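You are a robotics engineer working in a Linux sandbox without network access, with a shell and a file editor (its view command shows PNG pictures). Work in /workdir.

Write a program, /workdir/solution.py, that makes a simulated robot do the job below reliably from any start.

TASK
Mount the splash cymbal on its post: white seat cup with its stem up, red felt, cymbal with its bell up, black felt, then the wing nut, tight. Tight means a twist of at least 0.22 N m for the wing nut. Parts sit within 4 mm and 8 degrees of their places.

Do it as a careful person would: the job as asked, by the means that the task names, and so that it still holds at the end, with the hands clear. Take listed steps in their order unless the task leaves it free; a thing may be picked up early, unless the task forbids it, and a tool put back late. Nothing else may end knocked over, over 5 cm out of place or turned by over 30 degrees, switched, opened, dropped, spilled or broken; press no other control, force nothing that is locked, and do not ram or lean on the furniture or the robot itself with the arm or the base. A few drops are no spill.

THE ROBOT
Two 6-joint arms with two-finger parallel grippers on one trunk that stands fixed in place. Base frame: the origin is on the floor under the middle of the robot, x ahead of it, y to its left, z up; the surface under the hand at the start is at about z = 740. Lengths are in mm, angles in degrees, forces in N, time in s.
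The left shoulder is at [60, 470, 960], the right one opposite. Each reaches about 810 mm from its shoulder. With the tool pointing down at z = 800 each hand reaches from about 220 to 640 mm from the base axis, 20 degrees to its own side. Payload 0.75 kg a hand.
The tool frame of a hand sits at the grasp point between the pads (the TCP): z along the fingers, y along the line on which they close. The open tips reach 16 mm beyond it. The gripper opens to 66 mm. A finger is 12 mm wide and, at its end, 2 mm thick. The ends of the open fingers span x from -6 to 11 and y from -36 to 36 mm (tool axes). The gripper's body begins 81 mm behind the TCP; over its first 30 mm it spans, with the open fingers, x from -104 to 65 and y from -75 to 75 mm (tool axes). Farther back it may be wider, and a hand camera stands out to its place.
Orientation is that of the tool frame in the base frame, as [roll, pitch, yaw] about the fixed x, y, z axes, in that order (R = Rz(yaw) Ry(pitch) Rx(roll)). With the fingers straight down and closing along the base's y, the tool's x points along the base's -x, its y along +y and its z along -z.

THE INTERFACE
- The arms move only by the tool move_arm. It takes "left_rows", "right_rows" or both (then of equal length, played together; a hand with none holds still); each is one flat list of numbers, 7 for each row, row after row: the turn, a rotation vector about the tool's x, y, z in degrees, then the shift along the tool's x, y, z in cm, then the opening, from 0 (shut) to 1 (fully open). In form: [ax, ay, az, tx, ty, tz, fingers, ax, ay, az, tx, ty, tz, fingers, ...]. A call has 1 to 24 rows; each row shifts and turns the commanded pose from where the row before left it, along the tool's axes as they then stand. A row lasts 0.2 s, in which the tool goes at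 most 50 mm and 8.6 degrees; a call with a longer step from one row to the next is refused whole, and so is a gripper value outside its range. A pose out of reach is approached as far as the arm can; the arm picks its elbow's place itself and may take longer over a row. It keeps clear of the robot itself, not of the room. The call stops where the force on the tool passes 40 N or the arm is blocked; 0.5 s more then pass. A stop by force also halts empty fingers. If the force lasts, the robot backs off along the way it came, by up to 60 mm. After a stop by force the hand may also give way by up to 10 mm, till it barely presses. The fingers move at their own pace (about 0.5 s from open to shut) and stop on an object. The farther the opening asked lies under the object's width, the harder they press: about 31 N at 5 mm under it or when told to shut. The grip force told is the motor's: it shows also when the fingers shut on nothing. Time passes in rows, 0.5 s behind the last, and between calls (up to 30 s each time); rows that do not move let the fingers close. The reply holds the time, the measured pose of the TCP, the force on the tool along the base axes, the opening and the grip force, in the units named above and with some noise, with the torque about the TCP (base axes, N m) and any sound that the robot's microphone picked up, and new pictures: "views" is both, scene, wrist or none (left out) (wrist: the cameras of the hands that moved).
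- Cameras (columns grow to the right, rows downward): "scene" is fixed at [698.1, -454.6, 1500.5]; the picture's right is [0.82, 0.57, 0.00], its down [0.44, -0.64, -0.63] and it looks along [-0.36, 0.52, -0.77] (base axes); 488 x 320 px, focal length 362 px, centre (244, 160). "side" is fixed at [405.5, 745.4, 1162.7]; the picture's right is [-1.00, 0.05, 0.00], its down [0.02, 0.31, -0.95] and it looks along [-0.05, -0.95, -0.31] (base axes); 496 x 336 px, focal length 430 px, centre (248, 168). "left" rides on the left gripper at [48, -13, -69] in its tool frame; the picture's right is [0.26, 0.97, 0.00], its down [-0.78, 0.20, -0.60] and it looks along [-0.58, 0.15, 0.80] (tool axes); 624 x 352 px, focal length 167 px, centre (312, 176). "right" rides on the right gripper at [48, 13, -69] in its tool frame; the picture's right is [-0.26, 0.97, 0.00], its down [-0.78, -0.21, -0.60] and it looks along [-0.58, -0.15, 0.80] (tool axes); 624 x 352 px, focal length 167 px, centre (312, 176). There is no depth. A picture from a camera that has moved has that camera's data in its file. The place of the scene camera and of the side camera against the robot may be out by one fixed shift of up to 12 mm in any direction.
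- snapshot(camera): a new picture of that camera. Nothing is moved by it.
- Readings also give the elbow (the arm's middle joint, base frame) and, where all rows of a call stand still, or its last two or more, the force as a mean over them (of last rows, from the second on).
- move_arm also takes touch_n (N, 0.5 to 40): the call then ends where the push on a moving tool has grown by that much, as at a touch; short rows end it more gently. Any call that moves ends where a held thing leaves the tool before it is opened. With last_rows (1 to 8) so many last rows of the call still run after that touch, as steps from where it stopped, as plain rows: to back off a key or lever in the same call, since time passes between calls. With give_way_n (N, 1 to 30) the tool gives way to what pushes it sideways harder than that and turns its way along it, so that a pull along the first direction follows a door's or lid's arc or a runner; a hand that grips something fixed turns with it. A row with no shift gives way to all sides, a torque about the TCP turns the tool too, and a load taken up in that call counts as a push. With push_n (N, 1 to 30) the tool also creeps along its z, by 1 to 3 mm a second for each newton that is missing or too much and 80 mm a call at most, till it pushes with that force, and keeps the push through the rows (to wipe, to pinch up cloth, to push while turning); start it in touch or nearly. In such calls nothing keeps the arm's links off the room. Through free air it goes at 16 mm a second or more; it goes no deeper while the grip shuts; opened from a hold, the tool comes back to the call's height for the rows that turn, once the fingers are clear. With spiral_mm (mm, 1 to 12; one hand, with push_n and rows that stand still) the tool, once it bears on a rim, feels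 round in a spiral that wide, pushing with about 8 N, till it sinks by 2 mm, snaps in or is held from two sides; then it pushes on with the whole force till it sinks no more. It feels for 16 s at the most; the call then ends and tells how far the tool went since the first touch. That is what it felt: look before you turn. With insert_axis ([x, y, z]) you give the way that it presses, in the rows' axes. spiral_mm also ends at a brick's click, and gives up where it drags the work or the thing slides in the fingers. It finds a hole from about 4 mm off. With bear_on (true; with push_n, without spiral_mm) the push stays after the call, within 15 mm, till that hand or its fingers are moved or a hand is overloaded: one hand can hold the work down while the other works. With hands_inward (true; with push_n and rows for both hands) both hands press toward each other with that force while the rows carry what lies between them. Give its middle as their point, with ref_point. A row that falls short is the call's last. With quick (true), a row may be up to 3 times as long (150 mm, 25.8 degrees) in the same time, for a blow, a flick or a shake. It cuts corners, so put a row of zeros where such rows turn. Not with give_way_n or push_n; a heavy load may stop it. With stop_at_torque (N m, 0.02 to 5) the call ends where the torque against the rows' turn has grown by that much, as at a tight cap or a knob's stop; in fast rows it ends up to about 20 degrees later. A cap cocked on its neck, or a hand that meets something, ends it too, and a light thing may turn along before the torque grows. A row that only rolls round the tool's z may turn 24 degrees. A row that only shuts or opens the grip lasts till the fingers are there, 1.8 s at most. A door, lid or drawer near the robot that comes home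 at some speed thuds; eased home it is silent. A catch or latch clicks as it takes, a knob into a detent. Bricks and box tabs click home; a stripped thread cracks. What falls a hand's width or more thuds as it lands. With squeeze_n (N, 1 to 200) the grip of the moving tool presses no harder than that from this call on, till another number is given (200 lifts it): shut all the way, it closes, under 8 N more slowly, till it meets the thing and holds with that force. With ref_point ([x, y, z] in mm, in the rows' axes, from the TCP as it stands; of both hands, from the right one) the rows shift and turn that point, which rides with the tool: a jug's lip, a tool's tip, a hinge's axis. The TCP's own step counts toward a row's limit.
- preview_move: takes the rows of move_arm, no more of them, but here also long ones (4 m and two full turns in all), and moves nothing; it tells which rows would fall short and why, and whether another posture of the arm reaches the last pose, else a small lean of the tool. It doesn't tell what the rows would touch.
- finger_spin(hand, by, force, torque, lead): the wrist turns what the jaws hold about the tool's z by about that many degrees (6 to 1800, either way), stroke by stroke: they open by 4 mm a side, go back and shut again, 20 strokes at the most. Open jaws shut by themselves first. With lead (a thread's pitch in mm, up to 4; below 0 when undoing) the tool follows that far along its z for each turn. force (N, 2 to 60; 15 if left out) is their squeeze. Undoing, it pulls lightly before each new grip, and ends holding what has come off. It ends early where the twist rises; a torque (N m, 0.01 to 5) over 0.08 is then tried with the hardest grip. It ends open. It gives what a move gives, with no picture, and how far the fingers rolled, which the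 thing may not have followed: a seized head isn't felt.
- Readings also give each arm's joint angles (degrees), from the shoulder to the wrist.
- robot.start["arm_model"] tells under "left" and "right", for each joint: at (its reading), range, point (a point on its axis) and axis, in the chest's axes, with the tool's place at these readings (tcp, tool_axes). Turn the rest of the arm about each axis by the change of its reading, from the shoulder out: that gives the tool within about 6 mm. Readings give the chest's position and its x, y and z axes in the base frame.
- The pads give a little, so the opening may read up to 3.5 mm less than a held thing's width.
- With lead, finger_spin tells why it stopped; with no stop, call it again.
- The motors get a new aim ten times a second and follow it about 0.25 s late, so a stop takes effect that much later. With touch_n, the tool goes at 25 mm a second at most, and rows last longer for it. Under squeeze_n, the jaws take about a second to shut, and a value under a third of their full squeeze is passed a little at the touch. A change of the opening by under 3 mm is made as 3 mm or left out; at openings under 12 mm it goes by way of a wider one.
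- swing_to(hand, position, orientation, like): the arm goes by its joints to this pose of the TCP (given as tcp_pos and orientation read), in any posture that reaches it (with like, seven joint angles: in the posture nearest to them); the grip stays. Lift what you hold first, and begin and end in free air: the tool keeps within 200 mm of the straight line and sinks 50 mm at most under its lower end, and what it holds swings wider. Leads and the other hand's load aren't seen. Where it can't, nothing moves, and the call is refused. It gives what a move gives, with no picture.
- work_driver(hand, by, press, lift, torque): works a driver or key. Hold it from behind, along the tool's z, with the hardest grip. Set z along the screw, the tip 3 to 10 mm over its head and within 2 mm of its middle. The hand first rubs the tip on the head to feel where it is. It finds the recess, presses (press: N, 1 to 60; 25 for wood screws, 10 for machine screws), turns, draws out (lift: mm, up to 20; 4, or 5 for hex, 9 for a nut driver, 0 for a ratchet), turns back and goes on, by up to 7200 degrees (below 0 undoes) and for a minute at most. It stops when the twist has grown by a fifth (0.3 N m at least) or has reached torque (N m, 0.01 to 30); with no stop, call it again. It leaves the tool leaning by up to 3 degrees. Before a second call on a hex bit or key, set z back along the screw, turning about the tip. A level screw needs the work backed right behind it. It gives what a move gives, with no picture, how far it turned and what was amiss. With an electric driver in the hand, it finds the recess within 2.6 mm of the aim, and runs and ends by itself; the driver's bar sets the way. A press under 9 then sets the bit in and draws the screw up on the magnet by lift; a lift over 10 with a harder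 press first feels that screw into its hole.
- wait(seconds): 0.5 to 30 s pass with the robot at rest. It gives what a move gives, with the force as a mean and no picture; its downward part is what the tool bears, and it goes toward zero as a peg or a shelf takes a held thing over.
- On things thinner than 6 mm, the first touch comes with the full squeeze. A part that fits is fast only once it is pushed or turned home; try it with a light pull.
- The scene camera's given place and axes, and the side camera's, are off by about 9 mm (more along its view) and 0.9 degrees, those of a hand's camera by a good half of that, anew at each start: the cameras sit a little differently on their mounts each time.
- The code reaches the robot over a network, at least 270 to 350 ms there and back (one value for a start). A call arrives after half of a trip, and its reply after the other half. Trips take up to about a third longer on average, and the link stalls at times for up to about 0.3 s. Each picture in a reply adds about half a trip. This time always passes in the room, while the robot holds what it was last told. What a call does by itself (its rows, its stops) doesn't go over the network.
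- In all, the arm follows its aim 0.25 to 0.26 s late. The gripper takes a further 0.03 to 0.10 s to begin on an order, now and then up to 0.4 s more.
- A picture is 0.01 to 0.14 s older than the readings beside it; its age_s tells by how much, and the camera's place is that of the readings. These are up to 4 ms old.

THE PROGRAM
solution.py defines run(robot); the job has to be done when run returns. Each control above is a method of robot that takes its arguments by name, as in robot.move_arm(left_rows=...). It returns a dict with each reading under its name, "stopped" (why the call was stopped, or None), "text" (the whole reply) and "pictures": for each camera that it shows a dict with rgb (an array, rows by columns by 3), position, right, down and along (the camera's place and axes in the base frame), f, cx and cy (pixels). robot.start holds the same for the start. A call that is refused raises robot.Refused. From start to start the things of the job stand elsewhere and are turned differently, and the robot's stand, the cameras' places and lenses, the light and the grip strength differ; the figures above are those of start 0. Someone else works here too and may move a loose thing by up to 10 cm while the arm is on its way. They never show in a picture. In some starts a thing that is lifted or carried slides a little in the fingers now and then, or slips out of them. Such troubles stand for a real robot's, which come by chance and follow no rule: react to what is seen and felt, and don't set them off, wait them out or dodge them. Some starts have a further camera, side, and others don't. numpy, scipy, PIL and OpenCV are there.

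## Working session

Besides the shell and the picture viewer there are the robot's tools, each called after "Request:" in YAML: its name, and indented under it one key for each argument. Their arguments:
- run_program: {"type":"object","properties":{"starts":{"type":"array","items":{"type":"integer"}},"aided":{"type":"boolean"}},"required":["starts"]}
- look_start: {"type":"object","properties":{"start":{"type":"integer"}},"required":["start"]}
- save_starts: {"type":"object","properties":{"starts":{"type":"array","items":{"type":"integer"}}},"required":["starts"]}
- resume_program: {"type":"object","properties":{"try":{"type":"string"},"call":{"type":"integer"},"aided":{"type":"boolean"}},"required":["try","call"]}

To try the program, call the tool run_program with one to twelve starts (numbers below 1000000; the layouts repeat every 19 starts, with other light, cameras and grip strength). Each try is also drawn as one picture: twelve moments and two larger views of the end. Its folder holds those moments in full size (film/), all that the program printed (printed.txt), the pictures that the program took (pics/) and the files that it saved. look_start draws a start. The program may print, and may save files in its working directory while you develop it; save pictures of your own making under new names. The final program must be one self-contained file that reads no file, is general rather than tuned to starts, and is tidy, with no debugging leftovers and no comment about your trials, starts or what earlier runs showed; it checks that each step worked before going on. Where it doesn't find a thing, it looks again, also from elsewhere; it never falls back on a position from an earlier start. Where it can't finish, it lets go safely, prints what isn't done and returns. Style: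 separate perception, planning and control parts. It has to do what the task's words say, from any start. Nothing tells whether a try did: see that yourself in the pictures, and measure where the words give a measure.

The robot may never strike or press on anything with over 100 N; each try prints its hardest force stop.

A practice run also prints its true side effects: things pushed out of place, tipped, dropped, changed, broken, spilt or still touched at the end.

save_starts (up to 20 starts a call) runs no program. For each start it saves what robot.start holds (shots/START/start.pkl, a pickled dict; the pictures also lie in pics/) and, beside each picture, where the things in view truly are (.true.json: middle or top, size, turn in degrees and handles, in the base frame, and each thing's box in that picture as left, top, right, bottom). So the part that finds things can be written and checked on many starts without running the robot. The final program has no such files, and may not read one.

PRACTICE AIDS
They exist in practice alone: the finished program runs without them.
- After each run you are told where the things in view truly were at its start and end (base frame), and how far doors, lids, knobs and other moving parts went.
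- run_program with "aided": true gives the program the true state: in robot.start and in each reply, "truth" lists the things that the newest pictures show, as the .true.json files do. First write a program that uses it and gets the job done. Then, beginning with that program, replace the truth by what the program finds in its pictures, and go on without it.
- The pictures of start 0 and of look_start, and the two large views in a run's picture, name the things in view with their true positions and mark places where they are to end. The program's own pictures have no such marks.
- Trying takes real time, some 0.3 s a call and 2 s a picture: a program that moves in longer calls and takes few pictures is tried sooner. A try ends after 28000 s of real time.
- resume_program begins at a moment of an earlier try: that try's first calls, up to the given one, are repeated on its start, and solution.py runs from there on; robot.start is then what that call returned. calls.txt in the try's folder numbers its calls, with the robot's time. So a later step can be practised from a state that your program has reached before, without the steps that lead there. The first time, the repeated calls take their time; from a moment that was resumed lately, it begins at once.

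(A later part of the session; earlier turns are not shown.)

```bash
cd /workdir; cat src/b3_world.py
```

```text
# ======================================================================================
# Perception: where the hands and the things truly are
# ======================================================================================

# The least likeness at which a thing counts as recognised.
RECOGNISED = {POST: 0.6, CYMBAL: 0.5, RED: 0.65, BLACK: 0.7, CUP: 0.5, NUT: 0.33}


class World:
    """A Kalman filter for the errors of each arm's readings and the places (x, y) of the things.

    An arm's errors are: joint offsets (6), sag under gravity (4), the pose of its foot (6), the
    pose of its fingers (6), and a small remainder (6) that changes as the arm moves.
    """

    ARM_SPREAD = np.r_[0.7, 1, 1, 1.8, 1.8, 2.2, [0.2] * 4, 0.5, 0.5, 0.3, 6, 6, 5,
                       0.6, 0.6, 1.5, 1.5, 1.5, 1.5, [0.15] * 3, [0.5] * 3]
    REMAINDER = slice(22, 28)

    def __init__(self, kinematics):
        count = len(self.ARM_SPREAD)
        self.kinematics = kinematics
        self.slots = {side: np.arange(count) + count * i for i, side in enumerate(SIDES)}
        self.slots.update({name: np.arange(2) + 2 * count + 2 * i for i, name in enumerate(SHAPES)})
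        self.state = np.zeros(2 * count + 2 * len(SHAPES))
        self.covariance = np.diag(np.r_[self.ARM_SPREAD, self.ARM_SPREAD, np.ones(2 * len(SHAPES))] ** 2)
        self.attitudes = {}
        self.on_post = set()
        self.last_look = {}

    # ---- the things

    def put(self, name, T, spread):
        """Note that a thing rests at about pose T, whatever was known of it before."""
        slot = self.slots[name]
        self.state[slot] = T[:2, 3]
        self.covariance[slot, :] = self.covariance[:, slot] = 0
        self.covariance[slot, slot] = spread ** 2
        self.attitudes[name] = pose(T[:3, :3], Z * T[2, 3])
        self.on_post.discard(name)

    def tie(self, name, base, attitude, play):
        """Note that a thing is centred on another, within the play."""
        slot, other = self.slots[name], self.slots[base]
        self.state[slot] = self.state[other]
        self.covariance[slot, :] = self.covariance[other, :]
        self.covariance[:, slot] = self.covariance[:, other]
        self.covariance[slot, slot] += play ** 2
        self.attitudes[name] = attitude

    def stack(self, name, T):
        self.tie(name, POST, pose(T[:3, :3], Z * T[2, 3]), 0.3 if name in (CUP, NUT) else 0.8)
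        self.on_post.add(name)

    def forget(self, name):
        self.attitudes.pop(name, None)
        self.on_post.discard(name)

    def place(self, name, state=None):
        return shift([*(self.state if state is None else state)[self.slots[name]], 0]) @ self.attitudes[name]

    def things(self, without=(), state=None):
        return [(SHAPES[name], self.place(name, state)) for name in self.attitudes if name not in without]

    def is_landmark(self, name):
        """Round things that stand level are followed by the filter; others are matched one by one."""
        return self.attitudes[name][2, 2] > 0.9999 and name not in (NUT, REST)

    def find(self, name, views, places, fallen=False):
        """Search the views for a thing and note the place that they agree on most."""
        matches = [search(self.aim(view), name, places, self.things([name, REST][:1 + (name == CYMBAL)]), fallen)
                   for view in views]
        matches = [match for match in matches if match and match.score > RECOGNISED[name]]
        if matches:
            middles = np.array([apply(match.pose, SHAPES[name].middle) for match in matches])
            weights = np.array([match.score - 0.7 * RECOGNISED[name] for match in matches]) ** 2
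            support = (norm(middles[:, None] - middles) < 40) @ weights
            self.put(name, matches[np.argmax(support + weights)].pose, 20)
        return bool(matches)

    def recognise(self, name, view, poses, reach):
        """Look in a near view for a thing within reach of one of the poses, and note its place."""
        bare, fingers = view.close_up()
        others = fingers + self.things([name, REST][:1 + (name == CYMBAL)])
        groups = [[T for T in poses if upright(T) == standing] for standing in (True, False)]
        match = best_of(rest_match(bare, name, group, reach, others) for group in groups if group)
        recognised = bool(match) and match.score > RECOGNISED[name]
        if recognised:
            self.put(name, match.pose, 3)
        return recognised

    # ---- the arms

    @staticmethod
    def _gravity_torques(tool, points, axes):
        """About shoulder, elbow, forearm and wrist, in N m."""
        weights = [(8, points[1:3].mean(0), 1), (4, 0.7 * points[2] + 0.3 * points[4], 2),
                   (4, 0.3 * points[2] + 0.7 * points[4], 3), (8, apply(tool, [-8, 0, -110]), 4)]
        return np.array([sum(w * np.cross(Z, at - points[j]) @ axes[j] for w, at, link in weights if link >= j)
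                         for j in (1, 2, 3, 4)]) / 1000

    def _model(self, side, read, q, errors):
        """The fingers' true pose, and its step (as in nudge) for each of the errors."""
        _, points, axes = self.kinematics[side].chain(q)
        torques = self._gravity_torques(read, points, axes)
        offsets = errors[:6] + np.r_[0, errors[6:10] * torques, 0]
        T = shift(errors[13:16]) @ turn_about(points[0], errors[10:13])
        for point, axis, offset in zip(points, axes, offsets):
            T = T @ turn_about(point, axis * offset)
        T = nudge(T @ read @ pose(rot(errors[16:19]), errors[19:22]), errors[self.REMAINDER])
        turns = lambda point, axis: np.c_[axis, np.radians(np.cross(axis, T[:3, 3] - point))].T
        joints, slides = turns(points, axes), np.eye(6)[:, 3:]
        return T, np.hstack([joints, joints[:, 1:5] * torques, turns(points[0], np.eye(3)), slides,
                             np.kron(np.eye(2), T[:3, :3]), np.eye(6)])

    def true_pose(self, side, read, q):
        return self._model(side, read, q, self.state[self.slots[side]])[0]

    def reading_for(self, side, goal, q):
        """The joint angles near q that the arm reads when its fingers truly are at goal."""
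        arm, read = self.kinematics[side], goal
        for _ in range(4):
            q = arm.inverse(read, q)
            read = read @ inv(self.true_pose(side, read, q)) @ goal
        return arm.inverse(read, q)

    def joint_offsets(self, side):
        return self.state[self.slots[side][:6]]

    def nominal(self, side, goals):
        """The goals as a flawless arm would have to reach them, by the errors of foot and fingers."""
        errors = self.state[self.slots[side]]
        foot = shift(errors[13:16]) @ turn_about(self.kinematics[side].points[0], errors[10:13])
        return inv(foot) @ goals @ inv(pose(rot(errors[16:19]), errors[19:22]))

    # ---- learning from pictures

    def aim(self, view, state=None):
        """Give the view the best known pose of its camera."""
        errors = (self.state if state is None else state)[self.slots[view.side]]
        view.pose = self._model(view.side, view.read, view.q, errors)[0] @ view.mount
        return view

    def _let_remainder_change(self, view):
        step = gap(self.last_look.get(view.side, view.read), view.read)
        kept = np.exp(-0.02 - norm(step[:3]) / 30 - norm(step[3:]) / 120)
        slot = self.slots[view.side][self.REMAINDER]
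        self.state[slot] *= kept
        self.covariance[slot, :] *= kept
        self.covariance[:, slot] *= kept
        self.covariance[slot, slot] += (1 - kept ** 2) * self.ARM_SPREAD[self.REMAINDER] ** 2
        self.last_look[view.side] = view.read

    def _linearise(self, view, state, marks):
        """Residuals and Jacobian of marks: (name, points on it, pixels found, normals)."""
        tool, by_error = self._model(view.side, view.read, view.q, state[self.slots[view.side]])
        residuals, rows = [], []
        for name, offsets, found, normals in marks:
            points = self.place(name, state)[:3, 3] + offsets
            miss = lambda T: ((view.project(points, T @ view.mount) - found) * normals).sum(1)
            residuals.append(miss(tool))
            by_step = np.transpose([miss(nudge(tool, 0.01 * s)) - residuals[-1] for s in np.eye(6)]) / 0.01
            rows.append(np.zeros((len(points), len(state))))
            rows[-1][:, self.slots[view.side]] = by_step @ by_error
            rows[-1][:, self.slots[name]] = -by_step[:, 3:5]
        return np.concatenate(residuals), np.vstack(rows)

    def _outline(self, view, name, state):
        return view.outline(SHAPES[name], self.place(name, state), self.things([name], state))

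    def _spot(self, view, name):
        """Search for a thing's outline around its expected place; None if too little is in view."""
        points, tangents, bounding, share = self._outline(view, name, self.state)
        points, tangents = points[bounding], tangents[bounding]
        if len(points) < 24 or share < 0.25 or norm(np.ptp(view.project(points), axis=0)) < 14:
            return None
        middle = np.tile(points.mean(0), (2, 1))
        offsets = middle - self.place(name)[:3, 3]
        jacobian = self._linearise(view, self.state, [(name, offsets, 0, np.eye(2))])[1]
        reach = np.clip(3 * np.sqrt(np.trace(jacobian @ self.covariance @ jacobian.T)), 3, 36)
        pixels, normals = view.normals(points, tangents)
        shifts = grid(reach, 1, np.eye(2))
        width = 1.8 + 0.01 * min(reach, 15) * np.sqrt(norm(np.ptp(pixels, axis=0)))
        moved = pixels + shifts[:, None]
        scores = (view.contrast(SHAPES[name].cue, moved, normals, width) * view.shows(moved)).mean(1)
        return scores.max(), (name, offsets, view.project(middle) + shifts[np.argmax(scores)], np.eye(2))

    def _trace(self, view, name, state, reach):
        """The edges found along a thing's outline as a mark, and the share that lies close to it."""
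        points, tangents = self._outline(view, name, state)[:2]
        if len(points) < 12:
            return 0.0, None
        pixels, normals = view.normals(points, tangents)
        found, good = view.trace(pixels, normals, reach)
        mark = name, points[good] - self.place(name, state)[:3, 3], found[good], normals[good]
        return np.mean(good & (norm(found - pixels) < max(0.8, reach - 1))), mark

    def observe(self, view):
        """Learn from a view. Returns, for each landmark that should show, whether it is there."""
        self._let_remainder_change(view)
        spots = {name: self._spot(self.aim(view), name) for name in self.attitudes if self.is_landmark(name)}
        there = {name: spot[0] > 0.5 for name, spot in spots.items() if spot}
        marks = [spots[name][1] for name in there if there[name]]
        information, state = np.linalg.inv(self.covariance), self.state.copy()
        for scale in (20, 6, 3) if marks else ():
            state += robust_step(*self._linearise(view, state, marks), scale, 1.0, information, state - self.state)[0]
        for reach in (3, 2, 1.5):
            traces = {name: self._trace(self.aim(view, state), name, state, reach) for name, *_ in marks}
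            there.update({name: share > (0.2 if reach > 1.5 else 0.45) for name, (share, _) in traces.items()})
            marks = [mark for name, (_, mark) in traces.items() if there[name]]
            for _ in range(2 if marks else 0):
                residual, jacobian = self._linearise(view, state, marks)
                step, hessian = robust_step(residual, jacobian, reach / 3, 0.7, information, state - self.state)
                state += step
        if marks:
            self.state, self.covariance = state, np.linalg.inv(hessian)
        self.aim(view)
        return there


# ======================================================================================
# Perception: the room over the table
# ======================================================================================

class HeightMap:
    """How high things other than the known ones may stand: what is seen against bare table is empty."""

    CELL, TALL, ROBOT_FRONT, ROBOT_PLATE = 6.0, 280.0, 270.0, 95.0
    CORNER = np.array([120.0, -720.0, TABLE])

    def __init__(self):
        self.cells = self.CORNER + self.CELL * np.moveaxis(np.mgrid[:115, :240, :1][..., 0], 0, -1)
        self.heights = np.where(self.cells[..., 0] < self.ROBOT_FRONT, self.ROBOT_PLATE, self.TALL)
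        self.carve([], [])

    def carve(self, views, things):
        for view in views:
            table = bare_table(view, things)
            for height in np.r_[0:60:6, 60:self.TALL:20]:
                points = self.cells + Z * height
                pixels, steep = view.project(points), unit(view.pose[:3, 3] - points)[..., 2] > 0.67
                empty = steep & view.shows(pixels) & (sample(table, pixels, cv2.INTER_NEAREST) > 0)
                self.heights[empty] = np.minimum(self.heights[empty], height)
        for shape, T in things:
            self.heights[norm((self.cells - apply(T, shape.middle))[..., :2]) < 1.2 * shape.radius + 12] = 0
        levels = np.arange(1, self.TALL / self.CELL + 12) * self.CELL
        self.distances = (distance_transform_edt(levels > self.heights[..., None]) - 0.5) * self.CELL

    def clearance(self, points):
        index = np.clip(np.round((points - self.CORNER) / self.CELL - Z), 0, np.array(self.distances.shape) - 1)
        return self.distances[tuple(np.moveaxis(index.astype(int), -1, 0))]

    def table_places(self):
        """Places (x, y) on or beside the bare table, within the arms' reach."""
        near = cv2.dilate((self.heights == 0).astype(np.uint8), np.ones((9, 9))) > 0
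        return self.cells[near & (self.cells[..., 0] < 700) & (abs(self.cells[..., 1]) < 520)][:, :2]
```

```bash
cd /workdir; cat src/c_planning.py
```

```text
# ======================================================================================
# Planning: room for the hand, and the cost of its poses
# ======================================================================================

# Points between the pads in the tool frame: at their ends, where they grip small parts, and deeper.
TIP, GRIP, DEEP = np.array([(3.2, 0, 16), (3.2, 0, 13), (3.2, 0, 9)])
HOPELESS = 80.0


def hand_points(opening):
    """Points on the fingers, and points on the gripper's body, camera and wrist."""
    depths, bulges = (0, 8, 16, 28, 40, 50, 60, 75), (2, 5.5, 9, 14, 21, 35, 42, 42)
    finger = [(x, y, 16 - depth) for depth, bulge in zip(depths, bulges)
              for x in (-1.7 - 0.36 * depth, 8 + 0.24 * depth) for y in (0, bulge)]
    rail = product((-27, -9, 9, 27), np.linspace(-76, 76, 9), (-74, -100))
    housing = product((-50, -78, -106), (-24, 0, 24), (-94, -136))
    camera = [(x, y, z) for x, z in ((44, -70), (55, -63), (66, -78), (52, -89)) for y in (-23, 0, 23)]
    wrist = [ring(40, z, 12) for z in (-125, -150, -175, -200, -235)]
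    return np.vstack(both_fingers(finger, opening)), np.vstack([*rail, *housing, *camera, *wrist])


def penalty(margin, least, ample):
    """Nothing for an ample margin, 4 for the least that is good, and steeply more below that."""
    short = np.clip((ample - margin) / (ample - least), 0, 1.6)
    return 4 * np.maximum(short ** 2, short ** 12)


class Room:
    """What a hand has to keep clear of: the height map, things (shape, pose) and the other arm."""

    def __init__(self, world, height_map, things, postures):
        self.world, self.height_map, self.things, self.postures = world, height_map, things, postures
        self.columns = []
        for shape, T in things:
            if upright(T):
                self.columns += [(T[:2, 3], max(radius, 8), T[2, 3] + top) for radius, top in shape.columns]
            else:
                corners, middle = apply(T, shape.corners), apply(T, shape.middle)[:2]
                self.columns.append((middle, norm(corners[:, :2] - middle).max(), corners[:, 2].max()))

    def furnished(self, things):
        return Room(self.world, self.height_map, self.things + things, self.postures)

    def clearance(self, side, points):
        distance = self.height_map.clearance(points)
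        x, y, z = np.moveaxis(points, -1, 0)
        for (cx, cy), radius, top in self.columns:
            beside, over = np.hypot(x - cx, y - cy) - radius, z - top
            distance = np.minimum(distance, np.maximum(beside, over))
        other = SIDES[side == "left"]
        tool, joints, _ = self.world.kinematics[other].chain(self.postures[other])
        balls = [(apply(tool, [-15, 0, -110]), 135), (tool[:3, 3], 70),
                 *((centre, 75) for centre in np.linspace(joints[4], joints[2], 4))]
        for centre, radius in balls:
            distance = np.minimum(distance, norm(points - centre) - radius)
        return distance

    def crowding(self, side, poses, opening):
        """The cost of the hand's nearness to things at the poses; only the fingers may reach the table."""
        fingers, body = hand_points(opening)
        points = np.vstack([fingers, body]) @ np.swapaxes(poses[..., :3, :3], -1, -2) + poses[..., None, :3, 3]
        clearance = self.clearance(side, points)
        return (penalty(clearance[..., :len(fingers)].min(-1), 4, 16)
                + penalty(clearance[..., len(fingers):].min(-1), 7, 30)
                + penalty(points[..., len(fingers):, 2].min(-1) - TABLE, 7, 16))

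    def strain(self, side, paths):
        """The cost to the arm of paths (..., poses, 4, 4), for either bend of its wrist."""
        arm, poses = self.world.kinematics[side], self.world.nominal(side, paths)
        q = arm.postures(poses) - self.world.joint_offsets(side)
        cost = (penalty(arm.slack(poses), 9, 36) + penalty(arm.leeway(q), 1.5, 12)
                + penalty(arm.leeway(q, slice(3, 6)), 9, 25) + penalty(abs(q[..., 4]), 10, 30))
        return cost.max(-1) + 10 * HOPELESS * (abs(np.diff(q, axis=-2)) > 100).any((-1, -2))

    def cost(self, side, paths, opening):
        cost = self.strain(side, paths).min(0)
        possible = cost < HOPELESS
        cost[possible] += self.crowding(side, paths[possible], opening).max(-1)
        return np.where(possible, cost, 100 * HOPELESS)

    def posture(self, side, path):
        """The joint angles at the first pose from which the whole path is easiest."""
        near = self.world.kinematics[side].postures(path[0])[np.argmin(self.strain(side, np.array(path)))]
        return self.world.reading_for(side, path[0], near)

    def raised(self, side, T, height):
        """T lifted by the height and, higher up, drawn toward the shoulder to stay in reach."""
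        inward = unit((self.world.kinematics[side].shoulder - T[:3, 3]) * [1, 1, 0])
        return shift(Z * height + inward * 0.25 * max(height - 60, 0)) @ T

    def route(self, side, start, goal, opening):
        """Joint angles to pass through from start to goal: the lowest way that has room to spare."""
        arm, points = self.world.kinematics[side], np.vstack([*hand_points(opening), ring(30, 30, 8)])

        def margin(q):
            at = apply(self.world.true_pose(side, arm.forward(q), q), points)
            return min(self.clearance(side, at).min(), at[:, 2].min() - TABLE - 25)

        def lifted(q, height):
            T = self.raised(side, arm.forward(q), height)
            inward = unit((arm.shoulder - T[:3, 3]) * [1, 1, 0]) * 0.5 * height
            return np.clip(arm.inverse(shift(inward) @ T, q), *(arm.range + [3, -3]).T)

        enough, ways = min(30, margin(start), margin(goal)) - 3, []
        for height in (0, 50, 110, 180, 260):
            stops = [lifted(start, height), lifted(goal, height), goal] if height else [goal]
            legs = [np.linspace(a, b, 3 + int(abs(b - a).max() / 8)) for a, b in zip([start, *stops], stops)]
            ways.append((min(map(margin, np.vstack(legs))), stops))
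            if ways[-1][0] >= enough:
                break
        return max(ways, key=lambda way: way[0])[1]

    def viewpoint(self, sides, mounts, target, distance, slopes, used=()):
        """The arm and the pose from which its camera has the target in free view, unlike the used poses."""
        options = []
        for side, slope, heading in product(sides, slopes, range(0, 360, 15)):
            R = hand_axes(heading, slope - 12)
            sight = hand_axes(heading, slope)[:, 2]
            T = hand_at(target - distance * sight, R, mounts[side][:3, 3])
            hidden = self.clearance(side, target - np.outer(np.linspace(0.4, 1, 12) * distance, sight)).min() < 0
            again = sum(norm(T[:3, 3] - before[:3, 3]) < 110 for before in used)
            options.append((self.cost(side, T[None, None], FULL_OPENING)[0] + 6 * hidden + 8 * again, side, T))
        return min(options, key=lambda option: option[0])[1:]


# ======================================================================================
# Planning: how to take a part and where to put it
# ======================================================================================

@dataclass
class Grasp:
    """The hand's pose in the part's frame, the opening to approach with, and the part's width there."""
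    side: str
    hand: np.ndarray
    opening: float
    width: float
    cost: float = 0.0


@dataclass
class Move:
    """A part goes from start to goal (its poses) in one grasp; cost includes the moves to follow."""
    cost: float
    grasp: Grasp
    start: np.ndarray
    goal: np.ndarray
    mounts: bool


SPINS = np.array([turn(Z * angle) for angle in range(0, 360, 10)])
RIGHTING = 80.0
EXTRA_MOVE = 5.0


def top_grasps(name):
    """Grasps of a standing part: the nut by its boss, the others by their rim, the cup also by its stem."""
    holds = {CUP: [(1.2, 60, 37, 0), (19, 36, 11, 4)], NUT: [(3, 45, 20, 0)]}.get(name, [(2.5, 58, 33, 0)])
    grasps = []
    for side, tilt, hold in product(SIDES, (-34, -26, -16, 0, 8, 15, 22, 28, 34, 39, 44, 49, 54, 59), holds):
        lowest, opening, width, cost = hold
        height = lowest + 3 * np.cos(np.radians(tilt)) + 4.85 * abs(np.sin(np.radians(tilt)))
        hand = hand_at(Z * height, hand_axes(0, tilt), GRIP)
        grasps.append(Grasp(side, hand, opening, width, cost + (tilt / 40) ** 2))
    return grasps


def side_grasps(name):
    """Grasps of a lying part: square across it, which can stand it up, and others that only carry it."""
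    into_part = inv(SHAPES[name].resting(TIPPED[name]))[:3, :3]
    across = (Z * 20.5, GRIP - 2 * Z, 64, 45.5) if name == NUT else (Z * 5, DEEP, 60, 36)
    by_ends = (Z * 7 + into_part[:, 2] * 2, GRIP, 32, 13)
    square, others = [], []
    for side, tilt, roll in product(SIDES, (-36, -18, 0, 18, 26, 34, 38, 42, 46), (0, 180)):
        def grasp(heading, point, on_tool, opening, width, cost):
            return Grasp(side, hand_at(point, into_part @ hand_axes(heading, tilt, roll), on_tool), opening, width, cost)

        square.append(grasp(90, *across, 0.5))
        others += [grasp(90 + skew, *across, 6.0) for skew in (-10, 10)]
        others += [grasp(skew, *by_ends, 4.0 + abs(skew) / 4) for skew in (-15, 0, 15) if name != CUP and abs(tilt) < 40]
    return square, others


def grasp_costs(room, grasps, places):
    """The cost of each grasp (first axis) at each of the part's poses."""
    return np.array([room.cost(grasp.side, (places @ grasp.hand)[..., None, :, :], grasp.opening) + grasp.cost / 2
                     for grasp in grasps])


def free_spots(room, count=8):
    """The roomiest places on the table, well apart, for a part to be put down."""
    places = np.array([(x, y, TABLE + 6) for x in range(310, 500, 15) for y in range(-270, 330, 15)], float)
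    roominess = np.minimum(*(room.clearance(side, places) for side in SIDES))
    worth = np.minimum(roominess, 110) - abs(places[:, 1]) / 8 - abs(places[:, 0] - 380) / 8 - 200 * (roominess < 50)
    spots = []
    while len(spots) < count and (not spots or worth.max() > -100):
        spots.append(places[np.argmax(worth)])
        worth[norm(places - spots[-1]) < 65] = -np.inf
    return np.array([[shift([x, y, TABLE])] for x, y, _ in spots])


def best_move(grasps, taking, starts, putting, goals, mounts=False):
    """The cheapest move, given each grasp's costs at each of the starts and at each of the goals."""
    costs = taking.min(1)[:, None] + putting.reshape(len(grasps), -1) + EXTRA_MOVE * (not mounts)
    g, goal = np.unravel_index(np.argmin(costs), costs.shape)
    return Move(costs.min(), grasps[g], starts[np.argmin(taking[g])], goals.reshape(-1, 4, 4)[goal], mounts)


def plan_part(name, place, seat, now, at_last, at_post):
    """The first move of the cheapest way from the part's place onto the post.

    The part may first be put down elsewhere or stood up, in the room as it is now; at_last is the
    room in which it is taken for mounting, and at_post that room without the post's stack.
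    """
    shape, tops, moves = SHAPES[name], top_grasps(name), []
    stride = len(SPINS) // 2 if name == NUT else 1
    on_post = grasp_costs(at_post, tops, seat @ SPINS)
    if upright(place):
        starts = place @ SPINS[::stride]
        overhang = penalty(at_last.clearance(SIDES[0], place[:3, 3] + 20 * Z) - shape.radius, 2, 10)
        moves.append(best_move(tops, grasp_costs(at_last, tops, starts) + overhang, starts, on_post, seat @ SPINS, True))
        if moves[0].cost < EXTRA_MOVE + 2:
            return moves[0]
    standing = free_spots(at_last) @ SPINS
    onward = (grasp_costs(at_last, tops, standing) + on_post.min(1)[:, None, None]).min(0)
    onward = np.min([np.roll(onward, k, 1) for k in range(0, len(SPINS), stride)], axis=0)
    if upright(place):
        putting = grasp_costs(now, tops, standing) + onward
        moves.append(best_move(tops, grasp_costs(now, tops, starts), starts, putting, standing))
    else:
        (square, others), starts = side_grasps(name), place[None]
        leaning, lying = (standing @ shape.resting(TIPPED[name] - angle) for angle in (RIGHTING, 0))
        righting = grasp_costs(now, square, leaning) + onward
        moves.append(best_move(square, grasp_costs(now, square, starts), starts, righting, leaning))
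        if moves[0].cost > 2 * EXTRA_MOVE + 2:
            grasps = sorted(square + others, key=lambda grasp: grasp_costs(now, [grasp], starts).min())[:16]
            onward = (grasp_costs(now, square, lying) + righting.min((1, 2), keepdims=True)).min(0) + EXTRA_MOVE
            putting = grasp_costs(now, grasps, lying) + onward
            moves.append(best_move(grasps, grasp_costs(now, grasps, starts), starts, putting, lying))
    return min(moves, key=lambda move: move.cost)


# ======================================================================================
# Planning: the cymbal, and the strokes on the nut
# ======================================================================================

@dataclass
class RimGrip:
    """The cymbal is pinched at its rim by a nearly level hand, one finger over it and one under."""
    side: str
    roll: float
    taking: float
    placing: float
    cost: float = 0.0

    OPENING, RELEASE, DEPTH, PITCH, CARRY = 32.0, 48.0, 45.0, 21.0, 178.0

    def hand(self, centre, heading, radius, height, pitch=0.0):
        """The hand with its tips at this distance from the centre and this height over the table."""
        tips = np.r_[centre[:2], TABLE + height] - radius * direction(heading)
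        return hand_at(tips, hand_axes(heading, 90 - pitch, self.roll), TIP)

    def held(self):
        """The cymbal's usual pose in the tool frame: it droops by the slope of its cone."""
        level = hand_axes(0, 90, self.roll)
        return pose(level.T @ rot(Y * 10.5), TIP + level.T @ [self.DEPTH - 1.5, 0, -16.5])

    def approach(self, place):
        """Poses from high beside the cymbal to the pinch."""
        rim = place[2, 3] - TABLE
        return [self.hand(place[:3, 3], self.taking, radius, rim + height, self.PITCH)
                for radius, height in ((105, 115), (100, 28), (88, 4), (self.DEPTH, 3.5))]

    def carry(self, place, post):
        ends = self.hand(place[:3, 3], self.taking, self.DEPTH, self.CARRY), \
            self.hand(post, self.placing, self.DEPTH, self.CARRY)
        return list(between(*ends, np.linspace(0, 1, 5)))

    def release(self, post):
        """Poses from the cymbal's seat outward and up."""
        return [self.hand(post, self.placing, radius, height)
                for radius, height in ((self.DEPTH, 90), (70, 90), (92, 90), (100, self.CARRY))]

    def whole_way(self, place, post):
        return self.approach(place) + self.carry(place, post) + self.release(post)


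def plan_cymbal(place, post, room, stack, rest):
    """The best grip; room lacks the cymbal, the post's stack and the rest (lists of things)."""
    at_rest, at_post, on_the_way = room.furnished(stack), room.furnished(rest), room.furnished(stack + rest)
    options, headings = [], range(-180, 180, 5)
    for side, roll in product(SIDES, (-90, 90)):
        grips = [RimGrip(side, roll, heading, heading) for heading in headings]
        taking = at_rest.cost(side, np.array([grip.approach(place) for grip in grips]), RimGrip.OPENING)
        placing = at_post.cost(side, np.array([grip.release(post) for grip in grips]), RimGrip.RELEASE)
        for i, j in product(np.argsort(taking)[:6], np.argsort(placing)[:6]):
            grip = RimGrip(side, roll, headings[i], headings[j])
            grip.cost = (taking[i] + placing[j] + room.strain(side, np.array(grip.whole_way(place, post))).min()
                         + on_the_way.crowding(side, np.array(grip.carry(place, post)), 2).max()
                         + abs(wrap(grip.taking - grip.placing)) / 90)
            options.append(grip)
    return min(options, key=lambda grip: grip.cost)


@dataclass
class Orbit:
    """The tilted hand circles the rod between the headings middle + span and middle - span."""
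    side: str
    tilt: float
    middle: float
    span: float

    def hand(self, nut, heading, by_wings):
        """The hand that holds the nut (the middle of its underside) by its wing tips or by its boss."""
        height, on_tool = (20.5, DEEP) if by_wings else (10.5, GRIP)
        return hand_at(nut + Z * height, hand_axes(heading, self.tilt), on_tool)

    def arc(self, nut, start, end, by_wings, pace):
        count = int(abs(end - start) / pace) + 1
        return [self.hand(nut, heading, by_wings) for heading in np.linspace(start, end, count + 1)[1:]]

    def sweep(self, nut):
        return [self.hand(nut, self.middle + offset, True) for offset in np.linspace(self.span, -self.span, 7)]

    def next_stroke(self, wings):
        """The heading at which the longest stroke begins, and whether it takes the nut by its wing tips."""
        options = []
        for by_wings, lead, lag in ((True, 8, 0), (False, 35, 18)):
            first = self.middle + self.span
            aligned = first + lead - (first + lead - wings - 90 * by_wings) % 180
            options.append((min(first, aligned + lag), by_wings))
        return max(options)


def plan_orbit(nut, room):
    options = []
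    for side, tilt, offset, span in product(SIDES, range(8, 50, 3), range(-20, 21, 10), (37, 46)):
        radial = heading_of(nut - room.world.kinematics[side].shoulder)
        orbit = Orbit(side, tilt, radial + offset, span)
        cost = room.cost(side, np.array([orbit.sweep(nut)]), FULL_OPENING)[0] + (tilt / 30) ** 2 - span / 15
        options.append((cost, orbit))
    return min(options, key=lambda option: option[0])[1]
```

```bash
cd /workdir; cat src/d_control.py; cat dev/harness.py
```

```text
# ======================================================================================
# Control
# ======================================================================================

class Setback(Exception):
    """A step went wrong in a way that is worth another attempt."""


class Deadlock(Exception):
    """The job cannot be finished."""


class Arm:
    """Moves one arm. Goals are true poses of the fingers; the joints' sag and friction are allowed for."""

    FRICTION = np.array([0.13, 1.15, 0.35, 0.2, 0.25, 0.25])

    def __init__(self, robot, side, world):
        self.robot, self.side, self.world = robot, side, world
        self.kinematics = world.kinematics[side]
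        self._note(robot.start)
        picture = Picture(robot.start["pictures"][side])
        self.camera_as_read = inv(self.read) @ picture.pose
        self.mount = inv(find_fingers(picture, self.read, self.opening)[0]) @ picture.pose
        self.sag = np.array([0, 1.4, 0.3, 0, 0, 0])
        self.aim = self.q - self.sag
        self.fingers = 1.0

    def _note(self, reply):
        value = lambda key: np.array(reply[f"{self.side}_{key}"], float)
        self.read = pose(Rotation.from_euler("xyz", value("orientation"), degrees=True).as_matrix(), value("tcp_pos"))
        self.q = self.kinematics.inverse(self.read, value("joint angles")[Kinematics.JOINTS])
        self.opening = float(value("opening"))
        self.force, self.torque = value("contact_force"), value("ft_torque")
        self.stopped = reply.get("stopped")

    @property
    def pose(self):
        return self.world.true_pose(self.side, self.read, self.q)

    def _send(self, rows, **options):
        """Play rows of turn and shift; False if the robot stopped them."""
        for first in range(0, len(rows), 24):
            flat = [float(x) for row in rows[first:first + 24] for x in (*row, self.fingers)]
            self._note(self.robot.move_arm(**{f"{self.side}_rows": flat}, views="none", **options))
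            if self.stopped:
                self.aim = self.q.copy()
                return False
        return True

    def _play(self, aims, **options):
        """Command these joint angles one after another."""
        rows, last = [], self.kinematics.forward(self.aim)
        for aim in aims:
            T = self.kinematics.forward(aim)
            turn, move = rotvec(last[:3, :3].T @ T[:3, :3]), apply(inv(last), T[:3, 3])
            count = int(max(norm(move) / 48, norm(turn) / 8.4)) + 1
            rows += [np.r_[turn / count, rot(-turn * i / count) @ move / count / 10] for i in range(count)]
            last = T
        self.aim = aims[-1]
        return self._send(rows, **options)

    def _command(self, aim):
        aim = np.clip(aim, *self.kinematics.range.T)
        T = self.kinematics.forward(aim)
        self._note(self.robot.swing_to(
            hand=self.side, position=T[:3, 3].tolist(), like=np.insert(aim, 2, 0).tolist(),
            orientation=Rotation.from_matrix(T[:3, :3]).as_euler("xyz", degrees=True).tolist()))
        self.aim = self.q.copy() if self.stopped else aim

    def _learn_sag(self, travel):
        surprise = self.q - self.aim - self.sag + self.FRICTION * np.sign(travel)
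        self.sag += 0.5 * (abs(travel) > 0.5) * np.clip(surprise, -0.5, 0.5)

    def relax(self):
        """Stay here and press on nothing."""
        self._command(self.q - self.sag)

    def swing(self, q, halvings=2):
        """Go through free air to the joint angles q, straight in the joints."""
        travel = q - self.q
        try:
            self._command(q - self.sag + self.FRICTION * np.tanh(travel / 0.1))
        except self.robot.Refused:
            if not halvings:
                raise Setback("a swing was refused") from None
            self.swing(q - travel / 2, halvings - 1)
            return self.swing(q, halvings - 1)
        if self.stopped:
            raise Setback(self.stopped)
        self._learn_sag(travel)

    def follow(self, poses, free=True, **options):
        """Pass through the poses, a row for each; False if stopped, which in free air is a setback."""
        path = [self.q]
        for T in poses:
            path.append(self.world.reading_for(self.side, T, path[-1]))
        slack, aims = np.clip(self.aim + self.sag - self.q, -self.FRICTION, self.FRICTION), []
        for before, q in zip(path, path[1:]):
            slack = np.clip(slack + self.FRICTION * (q - before) / 0.06, -self.FRICTION, self.FRICTION)
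            aims.append(np.clip(q - self.sag + slack, *self.kinematics.range.T))
        arrived = self._play(aims, **options)
        if free and not arrived:
            raise Setback(self.stopped)
        if free:
            self._learn_sag((abs(slack) == self.FRICTION) * np.sign(slack) * abs(path[-1] - path[0]))
        return arrived

    def line(self, goal, pace=12.0, **options):
        """Go straight to the goal, by about pace mm a row."""
        step = gap(self.pose, goal)
        count = int(max(norm(step[3:]), 3 * norm(step[:3])) / pace) + 1
        return self.follow(between(self.pose, goal, np.arange(1, count + 1) / count), **options)

    def seek(self, push, width):
        """Press down and feel round for a hole."""
        self._send([np.zeros(6)] * 4, push_n=push, spiral_mm=width, insert_axis=(-self.pose[2, :3]).tolist())
        self.relax()

    def grip(self, opening, **options):
        self.fingers = float(np.clip(opening / FULL_OPENING, 0, 1))
        self._send([np.zeros(6)], **options)

    def photograph(self):
        """A view from the hand; the readings are brought up to date with it."""
        data = self.robot.snapshot(camera=self.side)["pictures"][self.side]
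        self.read = camera_pose(data) @ inv(self.camera_as_read)
        self.q = self.kinematics.inverse(self.read, self.q)
        return self.world.aim(View(data, self.side, self.read, self.q, self.opening, self.mount))


# ---- dev harness
import pickle, builtins, traceback, os
np.set_printoptions(precision=1,suppress=True,linewidth=220)
_f=open('dev.txt','w'); _S={}
def dbg(*a): builtins.print(f"#{_S['r'].n}",*a,file=_f,flush=True)
def print(*a): builtins.print(*a); dbg('PRINT',*a)
TN={'seat cup':CUP,'red cymbal felt':RED,'black cymbal felt':BLACK,'splash cymbal':CYMBAL,'wing nut':NUT}
VIEWS=[]; SNAPS=[]
class Spy:
    def __init__(s,robot): s.r=robot; s.start=robot.start; s.Refused=robot.Refused; s.n=0; s.t=0; s.truth={}; s.calls=[]; s._tr(robot.start)
    def _tr(s,r):
        for t in r.get('truth') or []: s.truth[TN.get(t['name'],t['name'])]=dict(t,n=s.n)
    def __getattr__(s,name):
        def f(**k):
            try: r=getattr(s.r,name)(**k)
            except s.Refused as e: dbg('REFUSED',name,str(e)[:200]); raise
            s.n+=1; s.t=r.get('t',s.t); s._tr(r); s.last=r
            s.calls.append((name,k,{a:b for a,b in r.items() if a!='pictures'}))
            extra=[l[:150] for l in r.get('text','').split('\n') if l and not l.startswith(('left_','right_','t:','chest','picture','left joints','right joints','stops so far','stopped in'))]
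            if name!='snapshot' and (extra or r.get('stopped')): dbg('  !',name,(r.get('stopped') or '')[:90],*extra)
            return r
        return f
def tru(name):
    t=_S['r'].truth.get(name)
    return '' if t is None or t['n']!=_S['r'].n else f"true {np.array(t['centre']).astype(int)} y{t['yaw']:.0f} t{t['tilt']:.0f} z{t['foot_top_z'][0]-TABLE:.0f}"
def dp(name,T): return f"{apply(T,SHAPES[name].middle)} y{heading_of(T[:3,0]):.0f} t{angle_between(T[:3,2],Z):.0f}"
def hook(owner,name,after=None,before=None):
    old=getattr(owner,name) if owner else globals()[name]
    def new(*a,**k):
        if before: before(*a,**k)
        r=old(*a,**k)
        if after: after(r,*a,**k)
        return r
    setattr(owner,name,new) if owner else globals().__setitem__(name,new)
def _view(v,arm):
    VIEWS.append(dict(n=_S['r'].n,v=v,fits=[],truth=dict(_S['r'].truth)))
hook(Arm,'photograph',_view)
def _obs(there,W,v):
    e=[e for e in VIEWS if e.get('v') is v][0]; e.update(things={n:W.place(n) for n in W.attitudes},there=dict(there),on=set(W.on_post))
    dbg('  look',v.side[0],v.tool[:3,3].round(),'corr',gap(_S['T0'],v.tool)[3:],''.join({CYMBAL:'y'}.get(k,k[0] if k!=CUP else 'c').upper() if x else {CYMBAL:'y'}.get(k,k[0] if k!=CUP else 'c') for k,x in there.items()))
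hook(World,'observe',_obs,lambda W,v:_S.update(T0=W.aim(v).tool))
def _fit(name,T): VIEWS[-1]['fits'].append((name,T))
hook(World,'find',lambda r,W,n,*a,**k: dbg('find',n,r and dp(n,W.place(n)),tru(n)))
hook(None,'rest_match',lambda r,p,n,*a: _S.__setitem__('sc',_S.get('sc',[])+[r and round(float(r.score),2)]))
hook(World,'recognise',lambda r,W,n,*a: (dbg('recognise',n,_S['sc'],r and dp(n,W.place(n)),tru(n)),r and _fit(n,W.place(n))),lambda *a:_S.update(sc=[]))
hook(None,'fit_in_hand',lambda r,v,sh,E,o: (lambda n:(dbg('  hand',n,f'{r[1]:.2f}','d',gap(inv(v.tool)@E,inv(v.tool)@r[0]),dp(n,r[0]),tru(n),'op',v.opening),_fit(n,r[0])))(_S['j'].load.name))
hook(None,'fit_cymbal',lambda r,v,E,o: (dbg('  cymbal',f'{r[1]:.2f}','d',gap(E,r[0]),dp(CYMBAL,r[0]),tru(CYMBAL)),_fit(CYMBAL,r[0])))
hook(None,'find_on_post',lambda r,n,v,s,o: (dbg('  onpost',n,r and f'{r.score:.2f} {gap(s,r.pose)[3:]} y{heading_of(r.pose[:3,0]):.0f} t{angle_between(r.pose[:3,2],Z):.0f}',tru(n)),r and _fit(n,r.pose)))
def _plan(m,name,*a):
    T=m.start@m.grasp.hand; G=m.goal@m.grasp.hand
    dbg('PLAN',name,m.grasp.side,f"{m.cost:.0f} w{m.grasp.width} t{angle_between(T[:3,2],-Z):.0f} h{heading_of(T[:3,2]):.0f} at {m.start[:2,3]} ->",'post' if m.mounts else (m.goal[:2,3],'up' if upright(m.goal) else 'lie'),f"t{angle_between(G[:3,2],-Z):.0f} h{heading_of(G[:3,2]):.0f}",'post',_S['j'].world.place(POST)[:2,3])
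hook(None,'plan_part',_plan)
hook(None,'plan_cymbal',lambda g,*a: dbg('PLAN',g)); hook(None,'plan_orbit',lambda g,*a: dbg('PLAN',g))
def _follow(r,a,poses,free=True,**k):
    m=gap(poses[-1],a.pose)
    if not free or norm(m[3:])>4: dbg('  move',a.side[0],'' if free else 'contact',a.pose[:3,3],'miss',m,'F',a.force,*(('M',round(a.torque[2],2),'op',a.opening) if k else ()))
hook(Arm,'follow',_follow)
hook(Arm,'grip',lambda r,a,o,**k: o==0 and dbg('  grip',a.opening))
hook(Arm,'seek',lambda r,a,*x: dbg('  seek',a.pose[:3,3]))
hook(Job,'__init__',lambda r,j,robot:_S.update(j=j))
hook(Room,'route',lambda r,*a: len(r)>1 and dbg('  route',len(r)))
_run=run
def run(robot):
    robot=_S['r']=Spy(robot)
    try: _run(robot)
    except Exception: dbg(traceback.format_exc()); builtins.print('CRASH',traceback.format_exc()[-300:])
    finally:
        dbg('END t',robot.t); j=_S['j']
        for e in VIEWS:
            v=e.pop('v'); e.update(side=v.side,read=v.read,q=v.q,opening=v.opening,mount=v.mount,pose=v.pose,f=v.f,centre=v.centre)
        pickle.dump(dict(views=VIEWS,calls=robot.calls,model=robot.start['arm_model'],state=j.world.state,cov=j.world.covariance,heights=j.height_map.heights),open('log.pkl','wb'))
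```

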